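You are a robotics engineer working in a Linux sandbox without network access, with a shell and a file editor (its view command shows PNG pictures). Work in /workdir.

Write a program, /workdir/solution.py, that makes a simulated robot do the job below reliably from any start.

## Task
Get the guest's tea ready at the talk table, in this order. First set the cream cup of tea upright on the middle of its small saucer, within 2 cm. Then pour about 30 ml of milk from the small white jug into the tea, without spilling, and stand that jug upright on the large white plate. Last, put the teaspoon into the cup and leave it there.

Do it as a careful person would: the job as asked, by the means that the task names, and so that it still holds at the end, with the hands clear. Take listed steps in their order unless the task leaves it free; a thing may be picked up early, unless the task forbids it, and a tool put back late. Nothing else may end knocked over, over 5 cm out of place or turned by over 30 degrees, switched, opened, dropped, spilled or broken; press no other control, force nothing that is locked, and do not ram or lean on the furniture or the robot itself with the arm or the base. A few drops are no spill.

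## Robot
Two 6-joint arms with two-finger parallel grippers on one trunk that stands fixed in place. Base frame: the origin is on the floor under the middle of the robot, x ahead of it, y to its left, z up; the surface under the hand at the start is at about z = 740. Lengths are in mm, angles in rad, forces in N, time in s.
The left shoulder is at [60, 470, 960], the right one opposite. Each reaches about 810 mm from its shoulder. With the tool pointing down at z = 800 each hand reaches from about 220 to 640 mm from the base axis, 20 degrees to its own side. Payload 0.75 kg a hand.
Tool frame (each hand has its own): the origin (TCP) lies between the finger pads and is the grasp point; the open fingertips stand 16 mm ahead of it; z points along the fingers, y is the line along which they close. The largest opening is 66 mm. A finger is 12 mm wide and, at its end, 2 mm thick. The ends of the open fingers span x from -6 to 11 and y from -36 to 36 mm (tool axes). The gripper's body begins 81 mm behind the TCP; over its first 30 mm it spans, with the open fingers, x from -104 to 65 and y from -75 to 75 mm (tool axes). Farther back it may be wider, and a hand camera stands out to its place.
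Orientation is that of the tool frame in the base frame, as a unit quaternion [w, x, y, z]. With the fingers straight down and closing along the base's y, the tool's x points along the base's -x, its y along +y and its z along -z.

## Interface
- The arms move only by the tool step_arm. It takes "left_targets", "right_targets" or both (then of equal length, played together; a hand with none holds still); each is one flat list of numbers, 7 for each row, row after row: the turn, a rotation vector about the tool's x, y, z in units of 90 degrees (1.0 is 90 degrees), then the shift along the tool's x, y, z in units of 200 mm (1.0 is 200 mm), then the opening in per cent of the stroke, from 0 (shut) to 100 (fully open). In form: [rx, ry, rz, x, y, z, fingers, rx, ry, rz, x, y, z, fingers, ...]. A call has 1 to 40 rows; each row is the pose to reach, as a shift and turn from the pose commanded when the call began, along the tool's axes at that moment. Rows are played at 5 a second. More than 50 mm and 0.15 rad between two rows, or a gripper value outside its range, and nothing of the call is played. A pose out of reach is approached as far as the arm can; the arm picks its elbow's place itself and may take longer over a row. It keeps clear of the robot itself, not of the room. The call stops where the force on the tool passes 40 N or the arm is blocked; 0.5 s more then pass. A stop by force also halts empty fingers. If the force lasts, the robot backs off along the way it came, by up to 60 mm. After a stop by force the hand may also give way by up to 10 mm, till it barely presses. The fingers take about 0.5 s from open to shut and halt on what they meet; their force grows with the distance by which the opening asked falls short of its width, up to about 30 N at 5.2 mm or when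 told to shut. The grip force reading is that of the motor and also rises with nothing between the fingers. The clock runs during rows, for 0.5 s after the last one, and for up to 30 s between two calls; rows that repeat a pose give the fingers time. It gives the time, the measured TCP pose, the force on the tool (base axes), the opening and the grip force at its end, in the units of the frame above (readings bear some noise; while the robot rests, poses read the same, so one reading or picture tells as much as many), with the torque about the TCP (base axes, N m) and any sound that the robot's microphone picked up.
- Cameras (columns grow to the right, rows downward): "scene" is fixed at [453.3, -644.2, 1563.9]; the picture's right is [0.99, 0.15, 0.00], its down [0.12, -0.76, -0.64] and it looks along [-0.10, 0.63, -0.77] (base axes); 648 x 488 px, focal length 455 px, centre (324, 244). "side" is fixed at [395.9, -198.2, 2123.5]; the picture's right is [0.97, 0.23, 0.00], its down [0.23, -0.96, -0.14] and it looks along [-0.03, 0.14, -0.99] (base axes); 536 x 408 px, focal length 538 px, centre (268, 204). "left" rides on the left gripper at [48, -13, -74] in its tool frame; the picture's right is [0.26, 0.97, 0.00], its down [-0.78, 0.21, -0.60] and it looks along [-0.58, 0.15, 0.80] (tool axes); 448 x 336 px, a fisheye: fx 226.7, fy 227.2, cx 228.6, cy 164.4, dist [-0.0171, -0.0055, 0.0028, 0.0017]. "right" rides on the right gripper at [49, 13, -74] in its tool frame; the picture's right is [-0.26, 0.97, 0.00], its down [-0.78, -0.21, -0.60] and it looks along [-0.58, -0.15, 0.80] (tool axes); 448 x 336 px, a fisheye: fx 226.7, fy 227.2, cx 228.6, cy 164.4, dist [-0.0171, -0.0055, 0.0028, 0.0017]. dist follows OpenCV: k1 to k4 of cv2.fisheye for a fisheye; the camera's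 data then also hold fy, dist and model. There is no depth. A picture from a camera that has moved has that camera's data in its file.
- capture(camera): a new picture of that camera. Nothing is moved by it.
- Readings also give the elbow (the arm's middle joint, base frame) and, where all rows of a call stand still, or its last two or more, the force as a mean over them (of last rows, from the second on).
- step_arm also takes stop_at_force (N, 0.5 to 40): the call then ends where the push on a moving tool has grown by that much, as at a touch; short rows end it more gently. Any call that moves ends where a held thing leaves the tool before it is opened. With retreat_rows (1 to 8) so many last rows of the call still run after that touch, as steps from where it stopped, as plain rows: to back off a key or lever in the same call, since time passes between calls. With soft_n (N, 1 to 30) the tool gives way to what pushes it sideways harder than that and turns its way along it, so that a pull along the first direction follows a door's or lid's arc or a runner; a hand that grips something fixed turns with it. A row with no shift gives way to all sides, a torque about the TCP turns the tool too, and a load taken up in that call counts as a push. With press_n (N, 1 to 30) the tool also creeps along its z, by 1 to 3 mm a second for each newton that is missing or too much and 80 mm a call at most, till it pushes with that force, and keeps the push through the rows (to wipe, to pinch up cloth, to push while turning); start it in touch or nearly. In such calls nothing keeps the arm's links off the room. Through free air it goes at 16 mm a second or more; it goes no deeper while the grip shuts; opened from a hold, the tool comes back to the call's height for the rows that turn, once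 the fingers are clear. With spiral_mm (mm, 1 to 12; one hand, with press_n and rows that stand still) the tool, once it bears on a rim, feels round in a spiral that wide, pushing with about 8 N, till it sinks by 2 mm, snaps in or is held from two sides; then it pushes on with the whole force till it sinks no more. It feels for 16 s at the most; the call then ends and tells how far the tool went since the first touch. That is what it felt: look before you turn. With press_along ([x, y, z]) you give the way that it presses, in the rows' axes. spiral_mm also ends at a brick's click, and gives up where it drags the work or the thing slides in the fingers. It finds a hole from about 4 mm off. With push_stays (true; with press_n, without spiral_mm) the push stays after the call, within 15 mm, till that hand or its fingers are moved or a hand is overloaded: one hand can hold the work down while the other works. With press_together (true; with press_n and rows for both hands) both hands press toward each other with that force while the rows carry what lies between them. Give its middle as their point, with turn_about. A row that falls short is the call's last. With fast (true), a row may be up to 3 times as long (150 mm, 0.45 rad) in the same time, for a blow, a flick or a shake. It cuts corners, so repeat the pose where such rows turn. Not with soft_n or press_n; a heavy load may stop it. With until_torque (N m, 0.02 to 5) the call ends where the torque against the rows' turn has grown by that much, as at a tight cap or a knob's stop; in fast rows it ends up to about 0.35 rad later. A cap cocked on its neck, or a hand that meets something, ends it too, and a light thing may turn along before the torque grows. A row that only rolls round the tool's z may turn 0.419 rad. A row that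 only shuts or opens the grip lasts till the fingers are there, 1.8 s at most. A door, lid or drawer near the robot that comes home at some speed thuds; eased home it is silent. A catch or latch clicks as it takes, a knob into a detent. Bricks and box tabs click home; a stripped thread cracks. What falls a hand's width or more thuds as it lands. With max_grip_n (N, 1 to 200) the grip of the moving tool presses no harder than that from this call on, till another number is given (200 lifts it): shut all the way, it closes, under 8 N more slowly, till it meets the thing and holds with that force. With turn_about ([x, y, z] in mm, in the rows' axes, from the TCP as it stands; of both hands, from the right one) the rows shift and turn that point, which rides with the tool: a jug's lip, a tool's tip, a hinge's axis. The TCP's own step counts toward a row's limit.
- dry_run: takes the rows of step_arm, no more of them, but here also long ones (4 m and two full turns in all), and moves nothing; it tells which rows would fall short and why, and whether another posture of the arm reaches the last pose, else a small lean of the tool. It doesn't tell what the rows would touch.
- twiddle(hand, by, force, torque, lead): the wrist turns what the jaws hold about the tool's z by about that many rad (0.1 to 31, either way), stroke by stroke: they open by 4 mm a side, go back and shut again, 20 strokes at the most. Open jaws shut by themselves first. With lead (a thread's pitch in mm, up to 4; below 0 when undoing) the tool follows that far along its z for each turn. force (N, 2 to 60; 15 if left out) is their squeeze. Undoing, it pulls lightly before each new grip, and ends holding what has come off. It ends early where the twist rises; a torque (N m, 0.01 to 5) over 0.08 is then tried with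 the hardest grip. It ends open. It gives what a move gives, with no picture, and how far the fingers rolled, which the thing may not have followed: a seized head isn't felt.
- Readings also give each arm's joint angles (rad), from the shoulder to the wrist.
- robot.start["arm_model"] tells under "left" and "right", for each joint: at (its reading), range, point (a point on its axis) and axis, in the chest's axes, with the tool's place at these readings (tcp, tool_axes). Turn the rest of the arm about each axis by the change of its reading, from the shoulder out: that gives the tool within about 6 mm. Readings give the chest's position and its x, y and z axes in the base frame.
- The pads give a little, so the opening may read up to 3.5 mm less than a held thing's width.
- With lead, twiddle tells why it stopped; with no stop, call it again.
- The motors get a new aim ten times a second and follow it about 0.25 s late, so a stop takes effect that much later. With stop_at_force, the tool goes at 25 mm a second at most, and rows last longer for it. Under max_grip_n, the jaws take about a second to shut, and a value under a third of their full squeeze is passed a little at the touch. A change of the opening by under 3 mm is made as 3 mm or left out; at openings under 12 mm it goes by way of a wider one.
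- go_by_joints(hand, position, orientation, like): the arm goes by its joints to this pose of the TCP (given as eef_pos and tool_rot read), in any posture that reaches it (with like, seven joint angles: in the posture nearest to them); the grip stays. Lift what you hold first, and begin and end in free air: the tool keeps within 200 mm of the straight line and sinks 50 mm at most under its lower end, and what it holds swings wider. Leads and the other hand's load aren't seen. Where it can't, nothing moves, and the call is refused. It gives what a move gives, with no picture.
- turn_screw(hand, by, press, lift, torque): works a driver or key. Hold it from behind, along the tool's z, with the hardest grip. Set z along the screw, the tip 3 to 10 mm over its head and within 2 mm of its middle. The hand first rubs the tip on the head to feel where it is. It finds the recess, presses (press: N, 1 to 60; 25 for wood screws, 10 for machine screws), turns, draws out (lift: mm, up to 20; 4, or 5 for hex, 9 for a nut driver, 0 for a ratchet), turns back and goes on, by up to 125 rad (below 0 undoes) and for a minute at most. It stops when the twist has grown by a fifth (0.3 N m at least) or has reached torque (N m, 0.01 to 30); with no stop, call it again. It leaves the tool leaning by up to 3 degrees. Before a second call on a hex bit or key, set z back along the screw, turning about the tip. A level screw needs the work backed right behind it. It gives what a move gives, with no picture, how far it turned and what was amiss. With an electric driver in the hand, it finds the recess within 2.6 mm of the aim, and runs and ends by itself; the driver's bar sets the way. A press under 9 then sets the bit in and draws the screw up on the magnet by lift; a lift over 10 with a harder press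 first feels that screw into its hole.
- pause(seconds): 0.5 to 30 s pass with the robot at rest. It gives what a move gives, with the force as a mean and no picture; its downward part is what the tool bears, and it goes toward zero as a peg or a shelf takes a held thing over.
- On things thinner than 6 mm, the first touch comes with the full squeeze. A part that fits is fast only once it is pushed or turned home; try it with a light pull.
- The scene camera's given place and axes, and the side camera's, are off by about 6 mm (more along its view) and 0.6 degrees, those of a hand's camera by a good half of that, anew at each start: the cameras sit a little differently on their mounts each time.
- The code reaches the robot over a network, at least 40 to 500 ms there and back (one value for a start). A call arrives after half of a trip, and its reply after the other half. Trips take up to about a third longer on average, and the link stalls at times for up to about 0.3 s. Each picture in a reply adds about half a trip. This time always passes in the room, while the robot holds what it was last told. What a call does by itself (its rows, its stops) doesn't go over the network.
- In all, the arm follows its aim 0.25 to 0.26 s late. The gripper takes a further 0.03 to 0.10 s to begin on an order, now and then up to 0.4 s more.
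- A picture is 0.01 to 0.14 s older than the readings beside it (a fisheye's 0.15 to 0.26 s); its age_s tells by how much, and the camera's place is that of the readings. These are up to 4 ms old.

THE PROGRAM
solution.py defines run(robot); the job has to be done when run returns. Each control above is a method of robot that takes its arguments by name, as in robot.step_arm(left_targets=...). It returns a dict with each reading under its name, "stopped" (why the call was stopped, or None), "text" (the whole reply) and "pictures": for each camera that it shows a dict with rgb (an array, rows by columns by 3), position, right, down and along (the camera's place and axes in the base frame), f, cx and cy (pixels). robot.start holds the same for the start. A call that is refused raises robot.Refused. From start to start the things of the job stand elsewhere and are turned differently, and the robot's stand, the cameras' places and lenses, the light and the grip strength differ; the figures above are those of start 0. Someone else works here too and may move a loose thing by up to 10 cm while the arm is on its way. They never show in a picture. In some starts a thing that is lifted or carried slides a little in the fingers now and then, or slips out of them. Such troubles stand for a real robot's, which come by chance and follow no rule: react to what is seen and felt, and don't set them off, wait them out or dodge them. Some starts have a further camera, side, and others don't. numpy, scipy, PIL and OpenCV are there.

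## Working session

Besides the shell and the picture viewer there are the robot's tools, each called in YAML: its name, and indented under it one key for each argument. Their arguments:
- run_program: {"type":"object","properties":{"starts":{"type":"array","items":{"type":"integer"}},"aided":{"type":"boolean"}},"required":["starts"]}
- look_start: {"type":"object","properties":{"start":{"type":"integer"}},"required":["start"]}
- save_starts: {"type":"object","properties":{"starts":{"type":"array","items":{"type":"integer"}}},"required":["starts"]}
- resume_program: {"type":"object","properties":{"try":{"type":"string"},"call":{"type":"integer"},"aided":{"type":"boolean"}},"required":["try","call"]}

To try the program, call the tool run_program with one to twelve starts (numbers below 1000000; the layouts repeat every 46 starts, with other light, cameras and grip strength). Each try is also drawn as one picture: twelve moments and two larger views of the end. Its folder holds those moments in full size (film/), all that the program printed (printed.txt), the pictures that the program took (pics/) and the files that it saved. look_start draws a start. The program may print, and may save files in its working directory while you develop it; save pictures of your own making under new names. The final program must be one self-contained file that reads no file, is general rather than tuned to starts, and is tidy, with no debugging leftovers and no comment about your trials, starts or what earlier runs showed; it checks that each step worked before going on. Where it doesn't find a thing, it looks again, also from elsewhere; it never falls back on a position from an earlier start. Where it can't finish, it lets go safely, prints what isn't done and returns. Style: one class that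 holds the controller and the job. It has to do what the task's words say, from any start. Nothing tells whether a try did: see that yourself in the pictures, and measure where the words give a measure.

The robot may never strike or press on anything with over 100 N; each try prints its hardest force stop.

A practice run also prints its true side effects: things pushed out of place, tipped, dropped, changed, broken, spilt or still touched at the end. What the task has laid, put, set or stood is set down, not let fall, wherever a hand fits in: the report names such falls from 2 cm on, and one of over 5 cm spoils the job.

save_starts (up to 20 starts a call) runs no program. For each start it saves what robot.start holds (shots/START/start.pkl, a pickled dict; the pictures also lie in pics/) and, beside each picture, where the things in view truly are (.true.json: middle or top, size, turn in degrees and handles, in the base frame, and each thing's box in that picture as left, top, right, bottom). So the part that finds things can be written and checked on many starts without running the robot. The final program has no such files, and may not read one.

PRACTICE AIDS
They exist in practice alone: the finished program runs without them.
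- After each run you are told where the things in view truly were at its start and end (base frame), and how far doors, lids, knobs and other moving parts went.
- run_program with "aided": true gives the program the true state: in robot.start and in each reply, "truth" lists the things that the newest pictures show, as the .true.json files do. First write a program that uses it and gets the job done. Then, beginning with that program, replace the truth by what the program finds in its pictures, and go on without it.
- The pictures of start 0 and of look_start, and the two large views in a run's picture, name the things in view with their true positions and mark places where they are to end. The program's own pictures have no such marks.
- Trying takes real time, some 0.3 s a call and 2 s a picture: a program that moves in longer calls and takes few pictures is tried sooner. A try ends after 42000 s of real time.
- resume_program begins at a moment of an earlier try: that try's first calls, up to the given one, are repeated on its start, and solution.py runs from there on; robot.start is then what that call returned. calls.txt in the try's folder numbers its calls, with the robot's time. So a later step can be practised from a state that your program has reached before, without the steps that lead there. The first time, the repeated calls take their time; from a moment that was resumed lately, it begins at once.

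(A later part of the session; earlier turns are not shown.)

```bash
cd /workdir && cat src/f_motion.py src/g_plan.py
```

```text
    # ------------------------------------------------------------ moving

    def held_by(self, hand):
        return [name for name in self.known() if self.parent[name] == hand]

    def cloud(self, hand, path=None, load=None):
        """Points on the arm and its load, as it stands or along a path."""
        path = self.joints(hand)[None] if path is None else path
        loads = [load] if load else [(name, self.value[name]) for name in self.held_by(hand)]
        front = finger_parts(66, 14) + [apply(grip, skin(self.shapes[name])) for name, grip in loads]
        parts = arm_parts(hand, path) + [apply(tool_pose(hand, path), np.vstack(front))]
        return np.concatenate(parts, -2).reshape(-1, 3)

    def clearance(self, hand, path, width=None, touching=(), load=None, instead=None):
        """Least gap around the arm and its load at each posture.

        The fingers and the load may meet the things named in touching, the table among them.
        Things in instead are taken to be at the poses given there.
        """
        front = finger_parts(self.width(hand) if width is None else width, 14)
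        held = self.held_by(hand)
        loads = [load] if load else [(name, self.value[name]) for name in held]
        front += [apply(grip, skin(self.shapes[name])) for name, grip in loads]
        front = apply(tool_pose(hand, path), np.vstack(front))
        back = np.concatenate(arm_parts(hand, path), -2)
        everything = np.concatenate([front, back], -2)
        gap = gap_to_room(back if touching else everything).min(-1)
        for name in set(self.known()) - set(held) - {name for name, _ in loads}:
            points = back if name in touching else everything
            place = (instead or {}).get(name, self.where(name))
            near = norm(points - place[:3, 3]).min(-1) < 220
            extra = 12 if name == "glass" else 0
            gap[near] = np.minimum(gap[near],
                                   gap_to(self.shapes[name], place, points[near]).min(-1) - extra)
        other = cKDTree(self.cloud(other_than(hand)))
        apart = other.query(everything[..., ::3, :], distance_upper_bound=120)[0]
        return np.minimum(gap, apart.min(-1) - 30)

    def send(self, hand, commands, **options):
        """Play the commanded poses."""
        arm = self.arms[hand]
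        for part in np.split(commands, range(40, len(commands), 40)):
            steps = inverse(arm.command) @ part
            rows = np.c_[rot_vector(steps[:, :3, :3]) / (90 * DEG), steps[:, :3, 3] / 200,
                         np.full(len(steps), arm.grip)]
            before = self.read_joints(hand)
            self.reading = self.robot.step_arm(**{f"{hand}_targets": rows.ravel().tolist()},
                                               **options)
            self.fade_play(hand, self.read_joints(hand) - before)
            arm.command = part[-1]
            if self.reading["stopped"]:
                arm.command = self.read_pose(hand)
                raise Hitch(f"the {hand} arm stopped: {self.reading['stopped']}")

    def drive(self, hand, postures, learn=True):
        """Run through true postures, five a second, leading each joint by its known lag."""
        arm, at = self.arms[hand], self.read_joints(hand)
        commands, moved = [solve_arm(hand, arm.command)], np.zeros(6, bool)
        for goal in postures - self.joint_error(hand):
            moves = np.abs(goal - at) > 0.0012
            arm.way = np.where(moves, np.sign(goal - at), arm.way)
            at, moved = np.where(moves, goal, at), moved | moves
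            learned = (arm.way > 0).astype(int), np.arange(6)
            lag = joint_lag(hand, goal, arm.way, arm.load) + arm.lag[learned]
            command = np.where(moved, goal - lag, commands[-1])
            count = int(stride(hand, np.array([commands[-1], command]))[0] / 40) + 1
            commands += list(np.linspace(commands[-1], command, count + 1)[1:])
        self.send(hand, tool_pose(hand, np.array(commands[1:] + 3 * commands[-1:])))
        if learn:
            missed = np.where(moved, self.read_joints(hand) - goal, 0)
            arm.lag[learned] = np.clip(arm.lag[learned] + 0.8 * missed, -1.2 * DEG, 1.2 * DEG)

    def settle(self, hand, T, within):
        """Take out the remaining error, sparing joints that would have to turn back."""
        weight = spread(1 / DEG ** 2, 1)
        for _ in range(4):
            here, axes, points = arm_frames(hand, self.joints(hand))
            miss = twist_between(here, T) * weight
            if norm(miss) < within:
                break
            effect = (np.c_[axes, np.cross(axes, here[:3, 3] - points)] * weight).T
            options = []
            for used in np.stack(grid(*[[0, 1]] * 6), 1):
                part = effect * used
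                step = np.linalg.solve(part.T @ part + 400 * np.eye(6), part.T @ miss)
                scatter = np.where(step * self.arms[hand].way < 0, REVERSAL_SCATTER, 0.25) * used
                options.append((norm(miss - effect @ step) ** 2 + scatter @ scatter, step))
            step = min(options, key=lambda option: option[0])[1]
            if not step.any():
                break
            self.drive(hand, self.joints(hand) + step[None])

    def follow(self, hand, path, pace=35, within=3.0):
        """Follow a joint path at up to pace mm a row; within None ends it against something."""
        if path_margin(path) < min(-0.1, joint_margin(self.joints(hand)) - 0.02):
            raise Hitch(f"the way is out of the {hand} arm's reach")
        run = np.r_[0, np.cumsum(stride(hand, path) + 1e-6)]
        rows = int(1.57 * run[-1] / pace) + 2
        legs = rows // 34 + 1
        for leg in range(legs):
            along = (leg + eased(-(-rows // legs))[1:]) * run[-1] / legs
            postures = np.stack([np.interp(along, run, q) for q in path.T], 1)
            self.drive(hand, postures, learn=within is not None)
        if within is not None:
            self.settle(hand, tool_pose(hand, path[-1]), within)

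    def straight(self, hand, T, **options):
        self.follow(hand, solve_arm(hand, blend(self.where(hand), T)), **options)

    def route(self, hand, goal):
        """A clear joint path to the goal posture: direct, or by way of raised ends."""
        start = self.joints(hand)
        ends = np.array([start, goal])
        at_ends = self.clearance(hand, ends).min() - 2

        def raised(q, by):
            T = tool_pose(hand, q)
            inward = level(heading(shoulder(hand) - T[:3, 3]))
            for back in (0, 0.3, 0.8):
                way = solve_arm(hand, blend(T, shifted(T, by * (UP + back * inward)), 6))
                if joint_margin(way).min() >= min(0, joint_margin(q)) - 1e-3:
                    return way
            return q[None]

        rises = sorted(zip(*grid([0, 50, 100, 160, 230], [0, 50, 100, 160, 230])), key=sum)
        for margin in (40, 15):
            for leave, arrive in rises:
                out, back = raised(start, leave), raised(goal, arrive)[::-1]
                path = np.vstack([out, np.linspace(out[-1], back[0], 30), back])
                if self.clearance(hand, path).min() >= min(margin, at_ends):
                    return path
        return None

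    def travel(self, hand, T, **options):
        path = self.route(hand, solve_arm(hand, T))
        if path is None:
            raise Hitch(f"the {hand} arm has no free way")
        self.follow(hand, path, **options)

    def carry_route(self, hand, name, grip, start, goal, margin=12):
        """A clear, low joint path that takes a thing from one pose to another without a swing."""
        turn = wrap(heading((goal @ inverse(start))[:3, 0]))
        ends = solve_arm(hand, np.array([start, goal]) @ inverse(grip))
        needed = min(margin, self.clearance(hand, ends, load=(name, grip)).min() - 2)
        share = np.linspace(0, 1, 31)
        hump = np.minimum(1, 6 * np.minimum(share, 1 - share))[:, None]
        inward = level(heading(shoulder(hand) - (start[:3, 3] + goal[:3, 3]) / 2))
        detours = sorted(zip(*grid([0, 25, 60, 100, 140], [0, 50, 100, 170])),
                         key=lambda detour: 2 * detour[0] + detour[1])
        for spin in (turn, turn - np.copysign(2 * np.pi, turn)):
            direct = blend(start, pose(rot_z(-spin) @ goal[:3, :3], goal[:3, 3]), len(share))
            direct[:, :3, :3] = rot_z(spin * share) @ direct[:, :3, :3]
            for rise, pull in detours:
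                by = rise * hump * UP + pull * np.sin(np.pi * share)[:, None] * inward
                path = solve_arm(hand, shifted(direct, by) @ inverse(grip))
                if (joint_margin(path).min() >= min(0, joint_margin(ends).min()) - 0.02
                        and np.abs(np.diff(path, axis=0)).max() < 0.5
                        and self.clearance(hand, path, load=(name, grip)).min() >= needed):
                    return path
        return None

    def set_grip(self, hand, width, **options):
        arm = self.arms[hand]
        arm.grip = float(np.clip(width / 0.66, 0, 100))
        self.send(hand, np.array([arm.command] * 3), **options)

    def park(self, hand):
        if norm(twist_between(self.where(hand), parked(hand))) > 60:
            self.travel(hand, parked(hand), within=15)

    # ------------------------------------------------------------ planning

    def approach(self, grasp, place, backs):
        """Tool poses at these distances short of the grasp."""
        return place @ shifted(grasp.pose, np.multiply.outer(backs, grasp.way_out))

    def way_to(self, hand, name, grip, start, goal, touching=()):
        """The easiest of the goal's options for this grip: carrying path and the steps' poses."""
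        q = solve_arm(hand, goal @ inverse(grip))
        ease = path_margin(q)
        effort = np.abs(np.nan_to_num(q[:, 0] - solve_arm(hand, start @ inverse(grip)))).sum(1)
        tried = 0
        for i in np.argsort(0.06 * effort - np.minimum(ease, 0.3)):
            if ease[i] < 0 or tried == 3:
                continue
            if self.clearance(hand, q[i], 12, touching, (name, grip)).min() > 4:
                path, tried = self.carry_route(hand, name, grip, start, goal[i, 0]), tried + 1
                if path is not None:
                    return Record(path=path, steps=goal[i], postures=q[i])
        return None

    def plan(self, name, place, family, goals, tries=25):
        """A hand and a grasp that take the thing from place through each goal in turn."""
        options = []
        for hand in HANDS:
            q = solve_arm(hand, np.array([self.approach(grasp, place, np.array([65, 30, 0]))
                                          for grasp in family]))
            ease, poses = path_margin(q), np.array([grasp.pose for grasp in family])
            for goal, _ in goals:
                able = ease > 0
                reach = path_margin(solve_arm(hand, goal @ poses[able, None, None])).max(1)
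                ease[able] = np.minimum(ease[able], reach)
            options += [(grasp.cost - min(margin, 0.3), hand, grasp, path)
                        for grasp, margin, path in zip(family, ease, q) if margin > 0]
        for _, hand, grasp, path in sorted(options, key=lambda option: option[0]):
            if self.clearance(hand, path, grasp.opening, [name], instead={name: place}).min() < 8:
                continue
            ways, start = [], shifted(place, LIFT * UP)
            for goal, touching in goals:
                ways.append(self.way_to(hand, name, inverse(grasp.pose), start, goal, touching))
                if not ways[-1]:
                    break
                start = ways[-1].steps[0]
            if all(ways):
                return Record(hand=hand, grasp=grasp, ways=ways, place=place)
            tries -= 1
            if not tries:
                break
        return None

    def vantage(self, hand, target, distance=230, elevation=55 * DEG, avoid=None):
        """Bring the hand's camera to a free view of the target, clear of the points to avoid."""
        mount = self.value[f"{hand} camera"]
        azimuth, dip, roll, far = grid(np.arange(36) * 10 * DEG, elevation + np.array([-8, 0, 10]) * DEG,
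                                       np.arange(8) * 45 * DEG, distance * np.array([1, 1.25, 1.6]))
        sight, ray = pointing(azimuth, dip) @ rot_z(roll), unit(mount[:3, 2] + UP)
        R = sight @ rot(unit(np.cross(ray, UP)) * np.arccos(ray[2]))
        T = pose(R, target - R @ mount[:3, 3] - far[:, None] * sight[:, :, 2])
        q = solve_arm(hand, T)
        cost = (3 * far / distance + 2 * np.abs(dip - elevation) + 0.3 * np.abs(np.sin(roll))
                + 0.2 * np.abs(np.nan_to_num(q) - self.joints(hand)).sum(1))
        others = cKDTree(np.vstack([self.cloud(other_than(hand))] + ([] if avoid is None else [avoid])))
        for i in np.argsort(cost):
            if joint_margin(q[i]) < 0.1:
                continue
            line = target - np.linspace(0.3, 1, 12)[:, None] * far[i] * sight[i, :, 2]
            if (others.query(line)[0].min() > 30
                    and others.query(self.cloud(hand, q[i][None]))[0].min() > 45
                    and self.clearance(hand, q[i][None])[0] > 25):
                path = self.route(hand, q[i])
                if path is not None:
                    self.follow(hand, path, within=8)
                    return True
        return False
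```

```bash
cd /workdir && cat src/h_job.py dev/harness.py dev/mk.sh dev/lib.py dev/u6.py dev/show.py dev/crop.py dev/u11.py
```

```text
    # ------------------------------------------------------------ taking and setting down

    def holder(self, name):
        return self.parent[name]

    def gripping(self, hand):
        low, high = self.arms[hand].grasp.widths
        return low <= self.width(hand) <= high

    def check_hold(self, name):
        """Look at a held thing, so that its place in the fingers is known again."""
        hand = self.holder(name)
        seen = self.look(hand).match.get(name, 0) > HELD_MATCH
        if not self.gripping(hand):
            raise Hitch(f"the {name} left the fingers")
        return seen

    def pick(self, name, plan):
        hand, grasp = plan.hand, plan.grasp
        self.travel(hand, self.approach(grasp, plan.place, 65), within=4)
        if not self.confirm(name, hand, *self.fixed):
            self.empty[name].append(self.value.pop(name)[:3, 3])
            self.park(hand)
            raise Hitch(f"the {name} is not where it was seen")
        self.arms[hand].grasp = grasp
        self.set_grip(hand, grasp.opening)
        for back, pace in ((30, 10), (0, 6)):
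            if self.moved(name, plan.place) > 14:
                raise Hitch(f"the {name} has moved")
            self.straight(hand, self.approach(grasp, self.where(name), back), pace=pace, within=1.2)
            self.confirm(name, hand) if back else self.look(hand)
        self.settle(hand, self.approach(grasp, self.where(name), 0), 2.0)
        self.set_grip(hand, 0)
        self.assume(name, inverse(self.where(hand)) @ self.where(name), spread(1, 1), hand)
        if not self.gripping(hand):
            raise Hitch(f"the fingers missed the {name}")
        self.arms[hand].load = grasp.mass
        self.straight(hand, shifted(self.where(hand), LIFT * UP), pace=6, within=6)
        self.check_hold(name)

    def take(self, name, goals):
        """Pick the thing up so that it can be carried to the goals; tells the plan."""
        self.seek(name)
        plan = self.plan(name, self.where(name), GRASPS[name], goals())
        if not plan:
            raise Unfinished(f"the {name} is out of reach")
        self.pick(name, plan)
        return plan

    def carry(self, name, goal, touching=()):
        """Carry a held thing to the first step of the goal; tells the way chosen."""
        hand = self.holder(name)
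        way = self.way_to(hand, name, self.value[name], self.where(name), goal, touching)
        if way:
            self.follow(hand, way.path, pace=14)
            self.check_hold(name)
        return way

    def let_go(self, name, place, deviation):
        """Open the fingers and draw them back from a thing that now rests near place."""
        hand = self.holder(name)
        grasp = self.arms[hand].grasp
        self.assume(name, place, deviation)
        self.arms[hand].load = 0.0
        self.set_grip(hand, grasp.opening)
        back = self.where(hand)[:3, :3] @ grasp.pose[:3, :3].T @ grasp.way_out
        self.straight(hand, shifted(self.where(hand), 55 * back), pace=8, within=8)
        self.set_grip(hand, 66)

    def set_down(self, name, place):
        hand = self.holder(name)
        self.straight(hand, shifted(place, 8 * UP) @ inverse(self.value[name]), pace=6, within=2)
        self.check_hold(name)
        self.straight(hand, shifted(place, -1.5 * UP) @ inverse(self.value[name]), pace=4, within=None)
        self.check_hold(name)
        T = self.where(name)
        self.let_go(name, pose(rot_z(heading(T[:3, 0])), [*T[:2, 3], place[2, 3]]),
                    spread([1, 1, 5], [4, 4, 1]))
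        self.confirm(name, hand, *self.fixed)
        self.park(hand)

    # ------------------------------------------------------------ the job

    def seat_of(self, name):
        dish, height = SEATS[name]
        return self.where(dish)[:3, 3] + height * UP

    def seating(self, name):
        return standing(self.seat_of(name)), [SEATS[name][0]]

    def seat(self, name):
        """Stand the cup on the middle of the saucer, or the jug on the plate."""
        dish = SEATS[name][0]
        self.seek(dish)
        if not self.holder(name):
            self.take(name, lambda: [self.seating(name)])
        way = self.carry(name, *self.seating(name))
        if not way:
            raise Unfinished(f"the {dish} is out of reach")
        self.confirm(dish, self.holder(name), *self.fixed)
        if norm(way.steps[-1, :3, 3] - self.seat_of(name)) > 12:
            raise Hitch(f"the {dish} has moved")
        self.set_down(name, pose(way.steps[-1, :3, :3], self.seat_of(name)))
        if norm(self.where(name)[:3, 3] - self.seat_of(name)) > 12:
            raise Hitch(f"the {name} is off its {dish}")

    def tea_level(self, view):
        """Height of the tea in the cup, read where it meets the far wall."""
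        cup, eye = self.where("cup"), self.where(f"{view.name} camera")
        towards = apply(inverse(cup), eye[:3, 3])
        z, around = np.arange(36, 66, 0.1), heading(-towards) + np.linspace(-45, 45, 46) * DEG
        wall = apply(cup, TEA_RADIUS * level(around) + z[:, None, None] * UP)
        colours = sample(blur(view.rgb, 0.5), project(view.picture, eye, wall))
        change = norm(np.median(colours[16:] - colours[:-16], 1))
        peak = change.argmax()
        weight = np.maximum(change - 0.6 * change[peak], 0) * (np.abs(z[8:-8] - z[8 + peak]) < 2.5)
        return weight @ z[8:-8] / weight.sum(), change[peak]

    def tilt_jug(self, steps, start, end, pace):
        share = np.linspace(start, end, 12) / POUR_TILTS[1]
        index = np.minimum(share.astype(int), len(steps) - 2)
        poses = [nudged(steps[i], part * twist_between(steps[i], steps[i + 1]))
                 for i, part in zip(index, share - index)]
        hand = self.holder("jug")
        self.follow(hand, solve_arm(hand, poses @ inverse(self.value["jug"])), pace=pace, within=9)

    def pour_milk(self):
        self.seek("jug")
        cup = lambda: self.where("cup")[:3, 3]
        plan = self.plan("jug", self.where("jug"), GRASPS["jug"], [(pouring(cup()), ()), self.seating("jug")])
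        if not plan:
            raise Unfinished("the jug is out of reach")
        hand, watcher = plan.hand, other_than(plan.hand)
        self.pick("jug", plan)
        way = self.carry("jug", pouring(cup()))
        self.shapes["cup"] = cup_shape()
        self.vantage(watcher, cup() + 65 * UP, 180, 45 * DEG, self.cloud(hand, way.postures))
        self.tea_before = self.tea_level(self.look(watcher))[0]
        tilt = 0.0
        while self.poured < 27 and tilt < POUR_TILTS[-1]:
            step = DRY_TILT - tilt if tilt < DRY_TILT else np.clip((30 - self.poured) / 5, 0.7, 2.5) * DEG
            self.tilt_jug(way.steps, tilt, tilt + step, 12 if tilt < DRY_TILT else 6)
            if tilt < DRY_TILT:
                self.check_hold("jug")
            tilt += step
            self.poured = (self.tea_level(self.look(watcher))[0] - self.tea_before) * np.pi * TEA_RADIUS ** 2 / 1000
        self.tilt_jug(way.steps, tilt, 0, 14)
        self.poured = (self.tea_level(self.look(watcher))[0] - self.tea_before) * np.pi * TEA_RADIUS ** 2 / 1000
        self.check_hold("jug")
        self.park(watcher)

    def add_spoon(self):
        goal = lambda: (dipping(self.where("cup")[:3, 3]), ["cup", "saucer"])
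        if not self.holder("spoon"):
            self.take("spoon", lambda: [goal()])
        hand, way = self.holder("spoon"), self.carry("spoon", *goal())
        if not way:
            raise Unfinished("the cup is out of the spoon's reach")
        self.straight(hand, way.steps[-1] @ inverse(self.value["spoon"]), pace=7, within=None)
        self.check_hold("spoon")
        self.let_go("spoon", self.where("spoon"), spread(10, 10))
        self.look(hand)
        self.park(hand)

    def recover(self):
        for hand in HANDS:
            for name in self.held_by(hand):
                if not self.gripping(hand):
                    T = self.where(name)
                    self.let_go(name, pose(rot_z(heading(T[:3, 0])), [*T[:2, 3], TABLE]),
                                spread([4, 4, 12], [15, 15, 3]))
            if not self.held_by(hand):
                self.park(hand)

    def attempt(self, step):
        for _ in range(5):
            try:
                return step()
            except Hitch as hitch:
                reason = str(hitch)
                self.note(reason)
                self.recover()
        raise Unfinished(reason)

    def run(self):
        steps = {"set the cup on its saucer": lambda: self.seat("cup"),
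                 "pour 30 ml of milk into the tea": self.pour_milk,
                 "stand the jug on the plate": lambda: self.seat("jug"),
                 "put the spoon into the cup": self.add_spoon}
        try:
            self.survey()
            for words, step in list(steps.items()):
                self.attempt(step)
                del steps[words]
        except Unfinished as reason:
            print(f"Not done, as {reason}: {'; '.join(steps)}.")


import pickle, time, traceback
np.set_printoptions(suppress=True,linewidth=200,precision=1)
NAMES={'cup':'tea cup','saucer':'saucer','jug':'milk jug','plate':'side plate','spoon':'teaspoon','glass':'tall glass'}
LOGF=open('trace.txt','w')
class Tap:
    def __init__(s,robot): s.robot=robot; s.start=robot.start; s.Refused=robot.Refused; s.log=[dict(call='start',args={},r=robot.start)]; s.truth={}; s.note(robot.start)
    def note(s,r):
        for t in r.get('truth') or []: s.truth[t['name']]=t
    def say(s,*a): print(len(s.log)-1,*a,file=LOGF,flush=True)
    def __getattr__(s,n):
        def call(**kw):
            r=getattr(s.robot,n)(**kw); s.log.append(dict(call=n,args=kw,r=r)); s.note(r)
            if r.get('stopped'): s.say('STOP',r['stopped'])
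            if 'out of reach' in r.get('text',''): s.say('REACH')
            for l in r.get('text','').split('\n'):
                if 'sound' in l or 'heard' in l: s.say('SOUND',l[:120])
            return r
        return call
    def save(s): pickle.dump(s.log,open('log.pkl','wb'))
def keep(job,view,tag=''):
    L=job.sightings(view,job.known()); job.robot.log[-1].update(tag=tag,lines={k:l.uv for k,l in L.items()},eye=job.where(view.name+' camera'),poses={k:job.where(k) for k in job.known()+list(HANDS)})
class Dev(TeaService):
    focus='cup'
    def note(s,t): s.robot.say('HITCH',t); print('HITCH',len(s.robot.log),t)
    def tr(s,k):
        t=s.robot.truth.get(NAMES[k])
        if k not in s.value: return ''
        T=s.where(k); c=apply(T,{'cup':[13.8,0,36.5],'jug':[18,0,50],'spoon':[0,0,7]}.get(k,[0,0,10]))
        return f"{k} {c} y{heading(T[:3,0])/DEG:.0f} t{tilt_of(T)/DEG:.1f}"+(f" | d{c-t['centre']} y{t['yaw']:.0f} t{t['tilt']}" if t else '')
    def look(s,cam):
        b=s.belief(); tag=sys._getframe(1).f_code.co_name; v=super().look(cam); keep(s,v,tag); s.robot.log[-1].update(belief=b,match=v.match)
        s.robot.say(cam,tag,' '.join(f'{k[:3]}{x*100:.0f}' for k,x in v.match.items()),'|',s.tr(s.focus),f'w{s.width(cam)}' if cam in HANDS else ''); return v
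    def find_in(s,views,k,region):
        r=super().find_in(views,k,region)
        if r: s.robot.say('FOUND',s.tr(k))
        return r
    def pick(s,k,p):
        s.focus=k; z=p.grasp.pose[:3,2]; s.robot.say('PICK',k,p.hand,f"sector{heading(p.grasp.pose[:3,3])/DEG:.0f} az{heading(z)/DEG:.0f} pitch{np.arcsin(-z[2])/DEG:.0f} xz{p.grasp.pose[2,0]:.1f}",[round(float(path_margin(w.postures)),2) for w in p.ways]); return super().pick(k,p)
    def tea_level(s,v):
        r=super().tea_level(v); s.robot.log[-1]['tea']=r; s.robot.say('TEA',np.array(r).round(2).tolist(),s.reading['time_s']); return r
import sys
def run(robot):
    tap=Tap(robot); j=Dev(tap); t=time.time()
    try: globals().get('experiment',Dev.run)(j); print(f'poured {j.poured:.1f} real {time.time()-t:.0f}s cpu {time.process_time():.0f}s')
    except Exception: print(traceback.format_exc()[-700:])
    finally: tap.save()
#!/bin/bash
cd /workdir; cat src/*.py dev/harness.py "$@" > solution.py; python3 -m py_compile solution.py && echo built
import sys,glob,pickle,time,json
def source(): return ''.join(open(f).read() for f in sorted(glob.glob('/workdir/src/*.py')))
exec(compile(source(),'src','exec'))
import vis
from vis import draw,sheet
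np.set_printoptions(suppress=True,linewidth=200,precision=2)
NAMES={'cup':'tea cup','saucer':'saucer','jug':'milk jug','plate':'side plate','spoon':'teaspoon','glass':'tall glass'}
def tpose(t):
    off={'milk jug':18,'tea cup':13.8}.get(t['name'],0); R=rot_z(np.radians(t['yaw']))
    return pose(R,np.r_[t['centre'][:2],t['foot_top_z'][0]]-R[:,0]*off)
def true_poses(s):
    T=vis.truths(s%46); return {k:tpose(T[n]) for k,n in NAMES.items() if n in T}
def overlay(job,view,size=None,box=None):
    L=job.sightings(view,job.known()); pic=dict(view.picture); rgb=pic['rgb'].copy()
    e=cv2.morphologyEx(view.blind.astype(np.uint8),cv2.MORPH_GRADIENT,np.ones((2,2)))>0; rgb[e]=(0,160,255); pic['rgb']=rgb
    h,w=rgb.shape[:2]; return draw(pic,[(l.uv,(0,0,255)) for l in L.values()] or [(np.zeros((1,2)),(0,0,0))],box=box or (w/2,h/2,w/2),size=size or w)
from lib import *
def mk(s):
    TP=true_poses(s); r=pickle.load(open(f'/workdir/shots/{s}/start.pkl','rb')); j=TeaService(Record(start=r)); j.reading=dict(r)
    for h,sd in HANDS.items(): j.reading[h+'_joint angles']=np.insert(solve_arm(h,parked(h)),2,0)
    if 'glass' not in TP: TP['glass']=j.candidates(make_view('scene',r['pictures']['scene']),'glass',(600,-250),(800,-30))[0][1]
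    for n,T in TP.items(): j.assume(n,T,STANDING)
    return j,TP
def desc(p):
    if not p: return 'NONE'.ljust(28)
    z=p.grasp.pose[:3,2]; return (f"{p.hand[0]} s{heading(p.grasp.pose[:3,3])/DEG:4.0f} p{np.arcsin(-z[2])/DEG:3.0f} m"+','.join(f'{joint_margin(w.postures).min():.2f}' for w in p.ways)).ljust(28)
if __name__=='__main__':
  for s in eval(sys.argv[1]):
    j,TP=mk(s); t=time.time(); seat=j.seat_of('cup')
    p=j.plan('cup',TP['cup'],GRASPS['cup'],[j.seating('cup')]); o=f'{s:2d} L{norm((seat-shoulder("left"))[:2]):.0f} R{norm((seat-shoulder("right"))[:2]):.0f} cup {desc(p)}'
    j.assume('cup',p.ways[0].steps[-1] if p else pose(rot_z(-1.57),seat),STANDING)
    p=j.plan('jug',TP['jug'],GRASPS['jug'],[(pouring(seat),()),j.seating('jug')]); o+=f' jug {desc(p)}'
    j.assume('jug',pose(p=j.seat_of('jug')),STANDING)
    p=j.plan('spoon',TP['spoon'],GRASPS['spoon'],[(dipping(seat),['cup','saucer'])]); print(o,f'spoon {desc(p)} {time.time()-t:.1f}s',flush=True)
import sys,pickle,glob,numpy as np,cv2
sys.path.insert(0,'/workdir/dev')
from vis import sheet
# show.py RUN "idx expr" scale cols [raw]
L=pickle.load(open(glob.glob('/workdir/runs/'+sys.argv[1]+'*')[0]+'/log.pkl','rb')); P=[i for i,e in enumerate(L) if e['call']=='capture']
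tags=lambda *t,cam=None:[i for i in P if L[i].get('tag') in t and cam in(None,L[i]['args']['camera'])]
idx=eval(sys.argv[2]); sc=float(sys.argv[3]); o=[]
for i in idx:
    e=L[i]; pic=list(e['r']['pictures'].values())[0]; k=448*sc/pic['rgb'].shape[1]; im=cv2.resize(pic['rgb'][:,:,::-1],(int(448*sc),int(336*sc)),interpolation=cv2.INTER_CUBIC)
    if len(sys.argv)<6:
        for u in e.get('lines',{}).values():
            for x in (u[::2]+.5)*k-.5: cv2.circle(im,tuple(np.round(x*16).astype(int).tolist()),14,(0,200,0),-1,cv2.LINE_AA,4)
    if 'dist' in pic: im=im[::-1,::-1].copy()
    cv2.putText(im,f"{i} {e['args']['camera']} {e.get('tag','')}",(5,15),0,0.5,(0,0,255),1); o.append(im)
sheet(o,int(sys.argv[4]))
import sys,pickle,glob,numpy as np,cv2
sys.path.insert(0,'/workdir/dev')
from vis import sheet
# crop.py RUN idx u v half size cols  (u,v in the upright display)
L=pickle.load(open(glob.glob('/workdir/runs/'+sys.argv[1]+'*')[0]+'/log.pkl','rb')); P=[i for i,e in enumerate(L) if e['call']=='capture']
tags=lambda *t,cam=None:[i for i in P if L[i].get('tag') in t and cam in(None,L[i]['args']['camera'])]
u,v,h,S,c=map(int,sys.argv[3:8]); o=[]
for i in eval(sys.argv[2]):
    pic=list(L[i]['r']['pictures'].values())[0]; im=pic['rgb'][:,:,::-1]
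    if 'dist' in pic: im=im[::-1,::-1]
    im=cv2.resize(im[max(v-h,0):v+h,max(u-h,0):u+h].copy(),(S,S),interpolation=cv2.INTER_CUBIC); cv2.putText(im,str(i),(5,15),0,.5,(0,0,255),1); o.append(im)
sheet(o,c)
from lib import *
for s in eval(sys.argv[1]):
    r=pickle.load(open(f'/workdir/shots/{s}/start.pkl','rb')); j=TeaService(Record(start=r)); t=time.time(); j.survey(); TP=true_poses(s); o=f'{s:3d} {time.time()-t:3.0f}s'
    for k in j.shapes:
        if k not in j.value: o+=f' {k[:3]} MISSING'; continue
        T=j.where(k)
        if k not in TP: o+=f' {k[:3]} {T[:2,3].round()}'; continue
        d=norm(T[:2,3]-TP[k][:2,3]); a=wrap(heading(T[:3,0])-heading(TP[k][:3,0]))/DEG if j.shapes[k].turns else 0
        o+=f' {k[:3]} {d:3.0f}'+(f'/{a:3.0f}' if j.shapes[k].turns else '')+('!!' if d>8 or abs(a)>10 else '  ')
    print(o,flush=True)
```

View /workdir/start0/pics/000_scene.png

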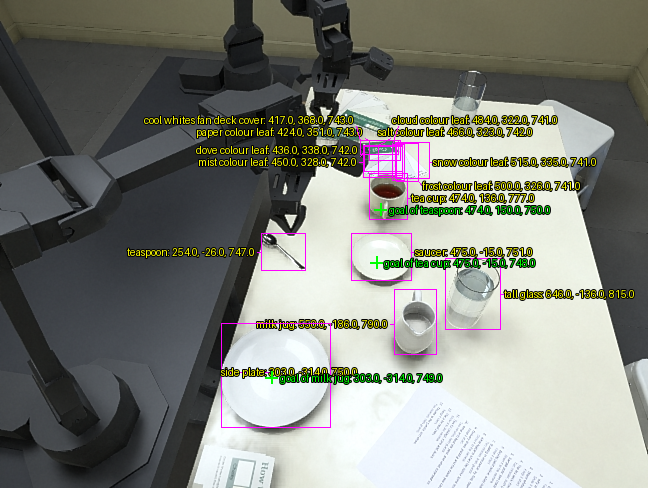

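```bash
cd /workdir && ls runs/ && ls runs/013_start3 runs/013_start3/film && cat runs/013_start3/trace.txt | cut -c1-170
```

```text
003_start0
004_start0
005_start1
005_start20
005_start5
006_start1
007_start0
008_start0
009_start32
010_start0
011_start0
012_start14
012_start29
013_start0
013_start3
runs/013_start3:
calls.txt
film
film.png
log.pkl
pics
printed.txt
solution.py
trace.txt

runs/013_start3/film:
00_0s.png
01_33s.png
02_58s.png
03_89s.png
04_109s.png
05_126s.png
06_150s.png
07_188s.png
08_236s.png
09_294s.png
10_346s.png
11_432s.png
0 FOUND plate [ 344.9 -239.9  750. ] y172 t0.0 | d[ 6.9 -7.9  0. ] y-177 t0
0 FOUND cup [416.9 191.1 776.5] y-90 t0.0 | d[ 8.9 -5.9 -0.5] y-90 t0
0 FOUND saucer [511.6 -17.2 750. ] y172 t0.0 | d[ 8.6 -7.2 -1. ] y-94 t0
0 FOUND jug [ 584.5 -309.5  790. ] y15 t0.0 | d[  7.5 -10.5  -0. ] y18 t0
0 FOUND glass [ 701.9 -136.5  750.1] y177 t0.0 | d[  5.9  -0.5 -64.9] y-90 t0
0 FOUND spoon [346.1  -3.5 747. ] y8 t0.0 | d[ 5.1 -1.5  0. ] y7 t0
4 scene survey cup71 sau63 jug60 pla77 spo78 gla65 | cup [412.2 196.2 776.5] y-90 t0.0 | d[ 4.2 -0.8 -0.5] y-90 t0 
6 left survey cup69 pla59 spo67 | cup [411.3 196.6 776.5] y-90 t0.0 | d[ 3.3 -0.4 -0.5] y-90 t0 w66.0
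8 right survey jug51 pla79 spo65 gla36 | cup [411.7 197.3 776.5] y-90 t0.0 | d[ 3.7  0.3 -0.5] y-90 t0 w66.0
10 scene confirm cup71 sau63 jug60 pla75 spo78 gla67 | cup [411.6 197.4 776.5] y-90 t0.0 | d[ 3.6  0.4 -0.5] y-90 t0 
12 scene confirm cup71 sau63 jug60 pla75 spo78 gla67 | cup [411.6 197.4 776.5] y-90 t0.0 | d[ 3.6  0.4 -0.5] y-90 t0 
12 PICK cup left sector58 az-40 pitch60 xz0.5 [0.25]
15 left confirm cup69 sau77 | cup [410.1 197.6 776.5] y-90 t0.0 | d[ 2.1  0.6 -0.5] y-90 t0 w66.0
23 left confirm cup70 sau82 | cup [409.6 197.8 776.5] y-90 t0.0 | d[ 1.6  0.8 -0.5] y-90 t0 w30.0
27 left pick cup60 sau80 | cup [409.6 197.8 776.5] y-90 t0.0 | d[ 1.6  0.8 -0.5] y-90 t0 w30.0
31 left check_hold cup61 sau84 | cup [411.1 200.9 799.5] y-94 t3.0 | d[ 2.1  1.9 -0.5] y-95 t4 w6.0
38 left check_hold cup62 sau13 pla60 spo58 | cup [516.5  -1.3 803. ] y30 t0.8 | d[1.5 0.7 1. ] y30 t1 w6.0
40 left confirm cup62 sau13 pla64 spo57 | cup [516.5  -0.9 801.9] y30 t0.9 | d[ 1.5  1.1 -0.1] y30 t1 w6.0
40 FOUND saucer [499.7 -92.2 750. ] y171 t0.0 | d[ -3.3 -82.2  -1. ] y-94 t0
40 HITCH the saucer has moved
42 scene confirm cup64 sau5 jug60 pla62 gla68 | cup [517.   -0.1 801.1] y30 t0.7 | d[2.  1.9 0.1] y30 t1 
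42 FOUND saucer [506.3  -8.1 750. ] y172 t0.0 | d[ 3.3  1.9 -1. ] y-94 t0
45 left check_hold cup61 sau14 pla64 spo66 | cup [517.9  -1.6 803.4] y30 t0.1 | d[1.9 1.4 0.4] y30 t0 w6.0
47 left confirm cup62 sau18 pla60 spo56 | cup [518.3  -1.8 804. ] y30 t0.2 | d[1.3 1.2 1. ] y30 t0 w6.0
47 FOUND saucer [504.6 -93.4 750. ] y172 t0.0 | d[  1.6 -83.4  -1. ] y-94 t0
47 HITCH the saucer has moved
49 scene confirm cup65 sau6 jug60 pla61 gla68 | cup [518.6  -1.8 803. ] y30 t0.2 | d[1.6 1.2 0. ] y30 t0 
49 FOUND saucer [506.2  -7.9 750. ] y172 t0.0 | d[ 3.2  2.1 -1. ] y-94 t0
52 left check_hold cup61 sau16 pla60 spo63 | cup [516.7   1.  803.1] y30 t0.5 | d[1.7 2.  0.1] y30 t1 w6.0
54 left confirm cup62 sau19 pla63 spo59 | cup [516.6   1.1 804. ] y30 t0.5 | d[ 1.6  1.1 -0. ] y30 t0 w6.0
56 scene confirm cup68 sau63 jug61 pla62 gla69 | cup [517.5   1.7 805. ] y30 t0.3 | d[ 2.5  1.7 -0. ] y30 t0 
59 left check_hold cup60 sau14 pla64 spo58 | cup [517.7   0.4 788.8] y30 t0.4 | d[ 1.7  2.4 -0.2] y30 t0 w6.0
62 left check_hold cup60 sau14 pla61 spo47 | cup [518.8  -0.5 781.9] y30 t0.1 | d[ 1.8  1.5 -0.1] y30 t0 w6.0
67 left confirm cup67 sau12 jug62 spo71 gla29 | cup [519.3  -0.8 781.5] y30 t0.2 | d[ 2.3  2.2 -0.5] y30 t0 w66.0
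71 scene confirm cup71 sau51 jug59 pla75 spo78 gla69 | cup [519.2  -0.8 781.5] y30 t0.2 | d[ 2.2  2.2 -0.5] y30 t0 
71 PICK jug right sector-76 az10 pitch80 xz-0.2 [0.19, 0.41]
74 right confirm cup69 sau54 jug60 gla53 | jug [ 580.5 -296.4  789.9] y17 t0.0 | d[ 3.5  2.6 -0.1] y18 t0 w66.0
79 right confirm sau60 jug62 | jug [ 580.4 -296.2  790. ] y17 t0.0 | d[ 3.4  2.8 -0. ] y18 t0 w21.5
86 right pick jug54 | jug [ 580.4 -296.2  790. ] y17 t0.0 | d[ 3.4  2.8 -0. ] y18 t0 w21.5
91 right check_hold sau62 jug60 | jug [ 583.5 -298.   817.3] y15 t2.9 | d[2.5 3.  0.3] y16 t4 w3.5
95 right check_hold cup71 sau57 jug56 gla18 | jug [ 524.3 -134.   814.7] y-0 t1.3 | d[2.3 2.  0.7] y0 t2 w3.5
99 left pour_milk cup69 sau49 jug57 pla73 gla39 | jug [ 524.9 -132.   814.7] y-0 t1.2 | d[2.9 3.  0.7] y0 t2 w66.0
99 TEA [44.43, 50.51] 212.1
103 right check_hold cup72 jug51 gla54 | jug [601.8  -8.3 852.7] y-0 t35.5 | d[ 2.8  2.7 -1.3] y1 t35 w3.5
105 left pour_milk cup53 sau47 jug48 pla73 | jug [601.4  -8.  854. ] y-0 t35.4 | d[2.4 3.  0. ] y1 t35 w66.0
105 TEA [44.38, 42.59] 226.1
108 left pour_milk cup58 sau47 jug62 pla73 | jug [599.1  -7.6 857. ] y0 t38.2 | d[2.1 2.4 0. ] y1 t38 w66.0
108 TEA [45.09, 38.08] 230.8
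111 left pour_milk cup61 sau48 jug60 pla79 | jug [597.4  -6.3 857.8] y0 t40.9 | d[ 2.4  1.7 -0.2] y1 t41 w66.0
111 TEA [44.48, 40.76] 235.5
114 left pour_milk cup56 sau49 jug58 pla80 | jug [595.   -6.2 861.2] y0 t43.5 | d[ 1.   2.8 -0.8] y1 t44 w66.0
114 TEA [44.45, 38.74] 240.5
117 left pour_milk cup47 sau35 jug60 pla63 | jug [595.3  -7.1 861.4] y-0 t46.1 | d[2.3 1.9 0.4] y1 t46 w66.0
117 TEA [45.61, 39.9] 245.4
120 left pour_milk cup57 sau50 jug60 pla78 | jug [591.9  -6.5 859.3] y1 t48.1 | d[ 1.9  2.5 -0.7] y2 t48 w66.0
120 TEA [44.56, 44.35] 250.3
123 left pour_milk cup51 sau48 jug60 pla76 | jug [591.3  -6.2 858.6] y1 t51.0 | d[ 1.3  1.8 -0.4] y1 t51 w66.0
123 TEA [44.25, 40.63] 255.1
126 left pour_milk cup51 sau47 jug58 pla79 | jug [593.   -6.9 864.2] y-0 t53.2 | d[ 1.   2.1 -0.8] y1 t53 w66.0
126 TEA [44.67, 35.97] 260.0
129 left pour_milk cup52 sau46 jug60 pla82 | jug [590.7  -7.8 862.1] y-0 t55.6 | d[0.7 2.2 0.1] y1 t56 w66.0
129 TEA [46.47, 32.92] 264.7
132 left pour_milk cup51 sau47 jug49 pla79 | jug [589.   -8.3 861.4] y-0 t58.1 | d[ 1.   1.7 -0.6] y1 t58 w66.0
132 TEA [46.67, 15.18] 269.2
135 left pour_milk cup50 sau45 jug44 pla83 | jug [589.8  -8.2 864.3] y0 t61.1 | d[ 0.8  1.8 -0.7] y2 t61 w66.0
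135 TEA [49.54, 46.82] 273.7
138 left pour_milk cup51 sau46 jug51 pla82 | jug [589.   -7.9 864.3] y-0 t61.7 | d[ 1.   1.1 -0.7] y1 t62 w66.0
138 TEA [50.99, 71.36] 277.4
142 left pour_milk cup57 sau48 jug62 pla70 gla36 | jug [ 526.4 -130.6  818.5] y0 t0.5 | d[ 2.4  2.4 -0.5] y1 t0 w66.0
142 TEA [50.26, 75.89] 294.8
144 right check_hold cup52 sau57 jug56 gla13 | jug [ 527.2 -131.   819.1] y0 t1.0 | d[3.2 2.  0.1] y1 t0 w3.5
148 scene confirm cup69 sau48 jug55 pla79 spo76 gla68 | jug [ 527.3 -131.9  817.2] y0 t0.7 | d[ 3.3  1.1 -0.8] y0 t0 
151 right check_hold cup58 sau50 jug55 pla66 spo56 | jug [ 357.4 -231.1  818.8] y-1 t0.3 | d[2.4 0.9 0.8] y0 t1 w3.5
153 right confirm cup50 sau23 jug56 pla63 spo38 | jug [ 356.8 -231.5  818.3] y-1 t0.4 | d[1.8 1.5 0.3] y0 t0 w3.5
157 right check_hold cup61 sau46 jug55 pla64 spo53 | jug [ 358.2 -231.2  803.7] y-0 t0.3 | d[2.2 0.8 0.7] y1 t1 w3.5
160 right check_hold cup61 sau46 jug55 pla60 spo54 | jug [ 359.7 -229.8  796.9] y-0 t0.4 | d[2.7 1.2 0.9] y1 t0 w3.5
165 right confirm jug62 pla63 spo59 gla27 | jug [ 359.6 -229.3  796.1] y0 t0.6 | d[2.6 1.7 0.1] y1 t0 w66.0
168 scene confirm cup66 sau50 jug64 pla78 spo77 gla70 | jug [ 359.5 -229.3  796.1] y0 t0.6 | d[2.5 1.7 0.1] y1 t0 
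168 PICK spoon right sector180 az0 pitch80 xz-0.2 [0.31]
172 right confirm cup67 sau56 jug54 pla77 spo66 gla54 | spoon [342.6  -0.5 746.9] y8 t0.0 | d[ 1.6  1.5 -0.1] y7 t0 w66.0
180 right confirm cup69 sau69 jug59 pla67 spo66 gla40 | spoon [342.5  -0.6 746.9] y8 t0.0 | d[ 1.5  1.4 -0.1] y7 t0 w26.0
183 right pick cup48 sau71 jug53 pla46 spo51 gla36 | spoon [342.5  -0.5 746.9] y8 t0.0 | d[ 1.5  1.5 -0.1] y7 t0 w26.0
188 right check_hold cup58 sau23 jug70 pla50 spo73 | spoon [342.2   2.9 778. ] y8 t1.0 | d[ 1.2  1.9 -0. ] y7 t1 w7.0
193 right check_hold cup50 sau11 spo77 | spoon [506.9  -4.9 902.6] y-107 t75.5 | d[ 0.9  1.1 -0.4] y-107 t75 w7.0
196 right check_hold cup54 sau12 spo74 | spoon [507.1  -8.8 824.4] y-100 t62.8 | d[ 1.1 -4.8  2.4] y-105 t74 w7.0
201 right add_spoon cup68 sau18 spo72 | spoon [510.    8.3 814.7] y-104 t46.0 | d[ -2.  -10.7   8.7] y-104 t53 w66.0
```

```bash
cd /workdir && export OMP_NUM_THREADS=1 && python3 dev/show.py 013_start3 "tags('pour_milk')" 0.9 4 raw; cat runs/013_start3/calls.txt | head -30
```

```text
1 23.2 s go_by_joints
2 24.9 s go_by_joints
3 26.1 s pause
4 26.3 s capture
5 27.8 s pause
6 28.0 s capture
7 29.4 s pause
8 29.6 s capture
9 31.1 s pause
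10 31.3 s capture
11 32.9 s pause
12 33.1 s capture
13 39.1 s step_arm
14 40.3 s pause
15 40.4 s capture
16 43.1 s step_arm
17 45.9 s step_arm
18 47.4 s step_arm
19 48.8 s step_arm
20 50.3 s step_arm
21 51.8 s step_arm
22 53.0 s pause
23 53.2 s capture
24 57.5 s step_arm
25 59.0 s step_arm
26 60.2 s pause
27 60.4 s capture
28 62.2 s step_arm
29 65.3 s step_arm
30 66.5 s pause
```

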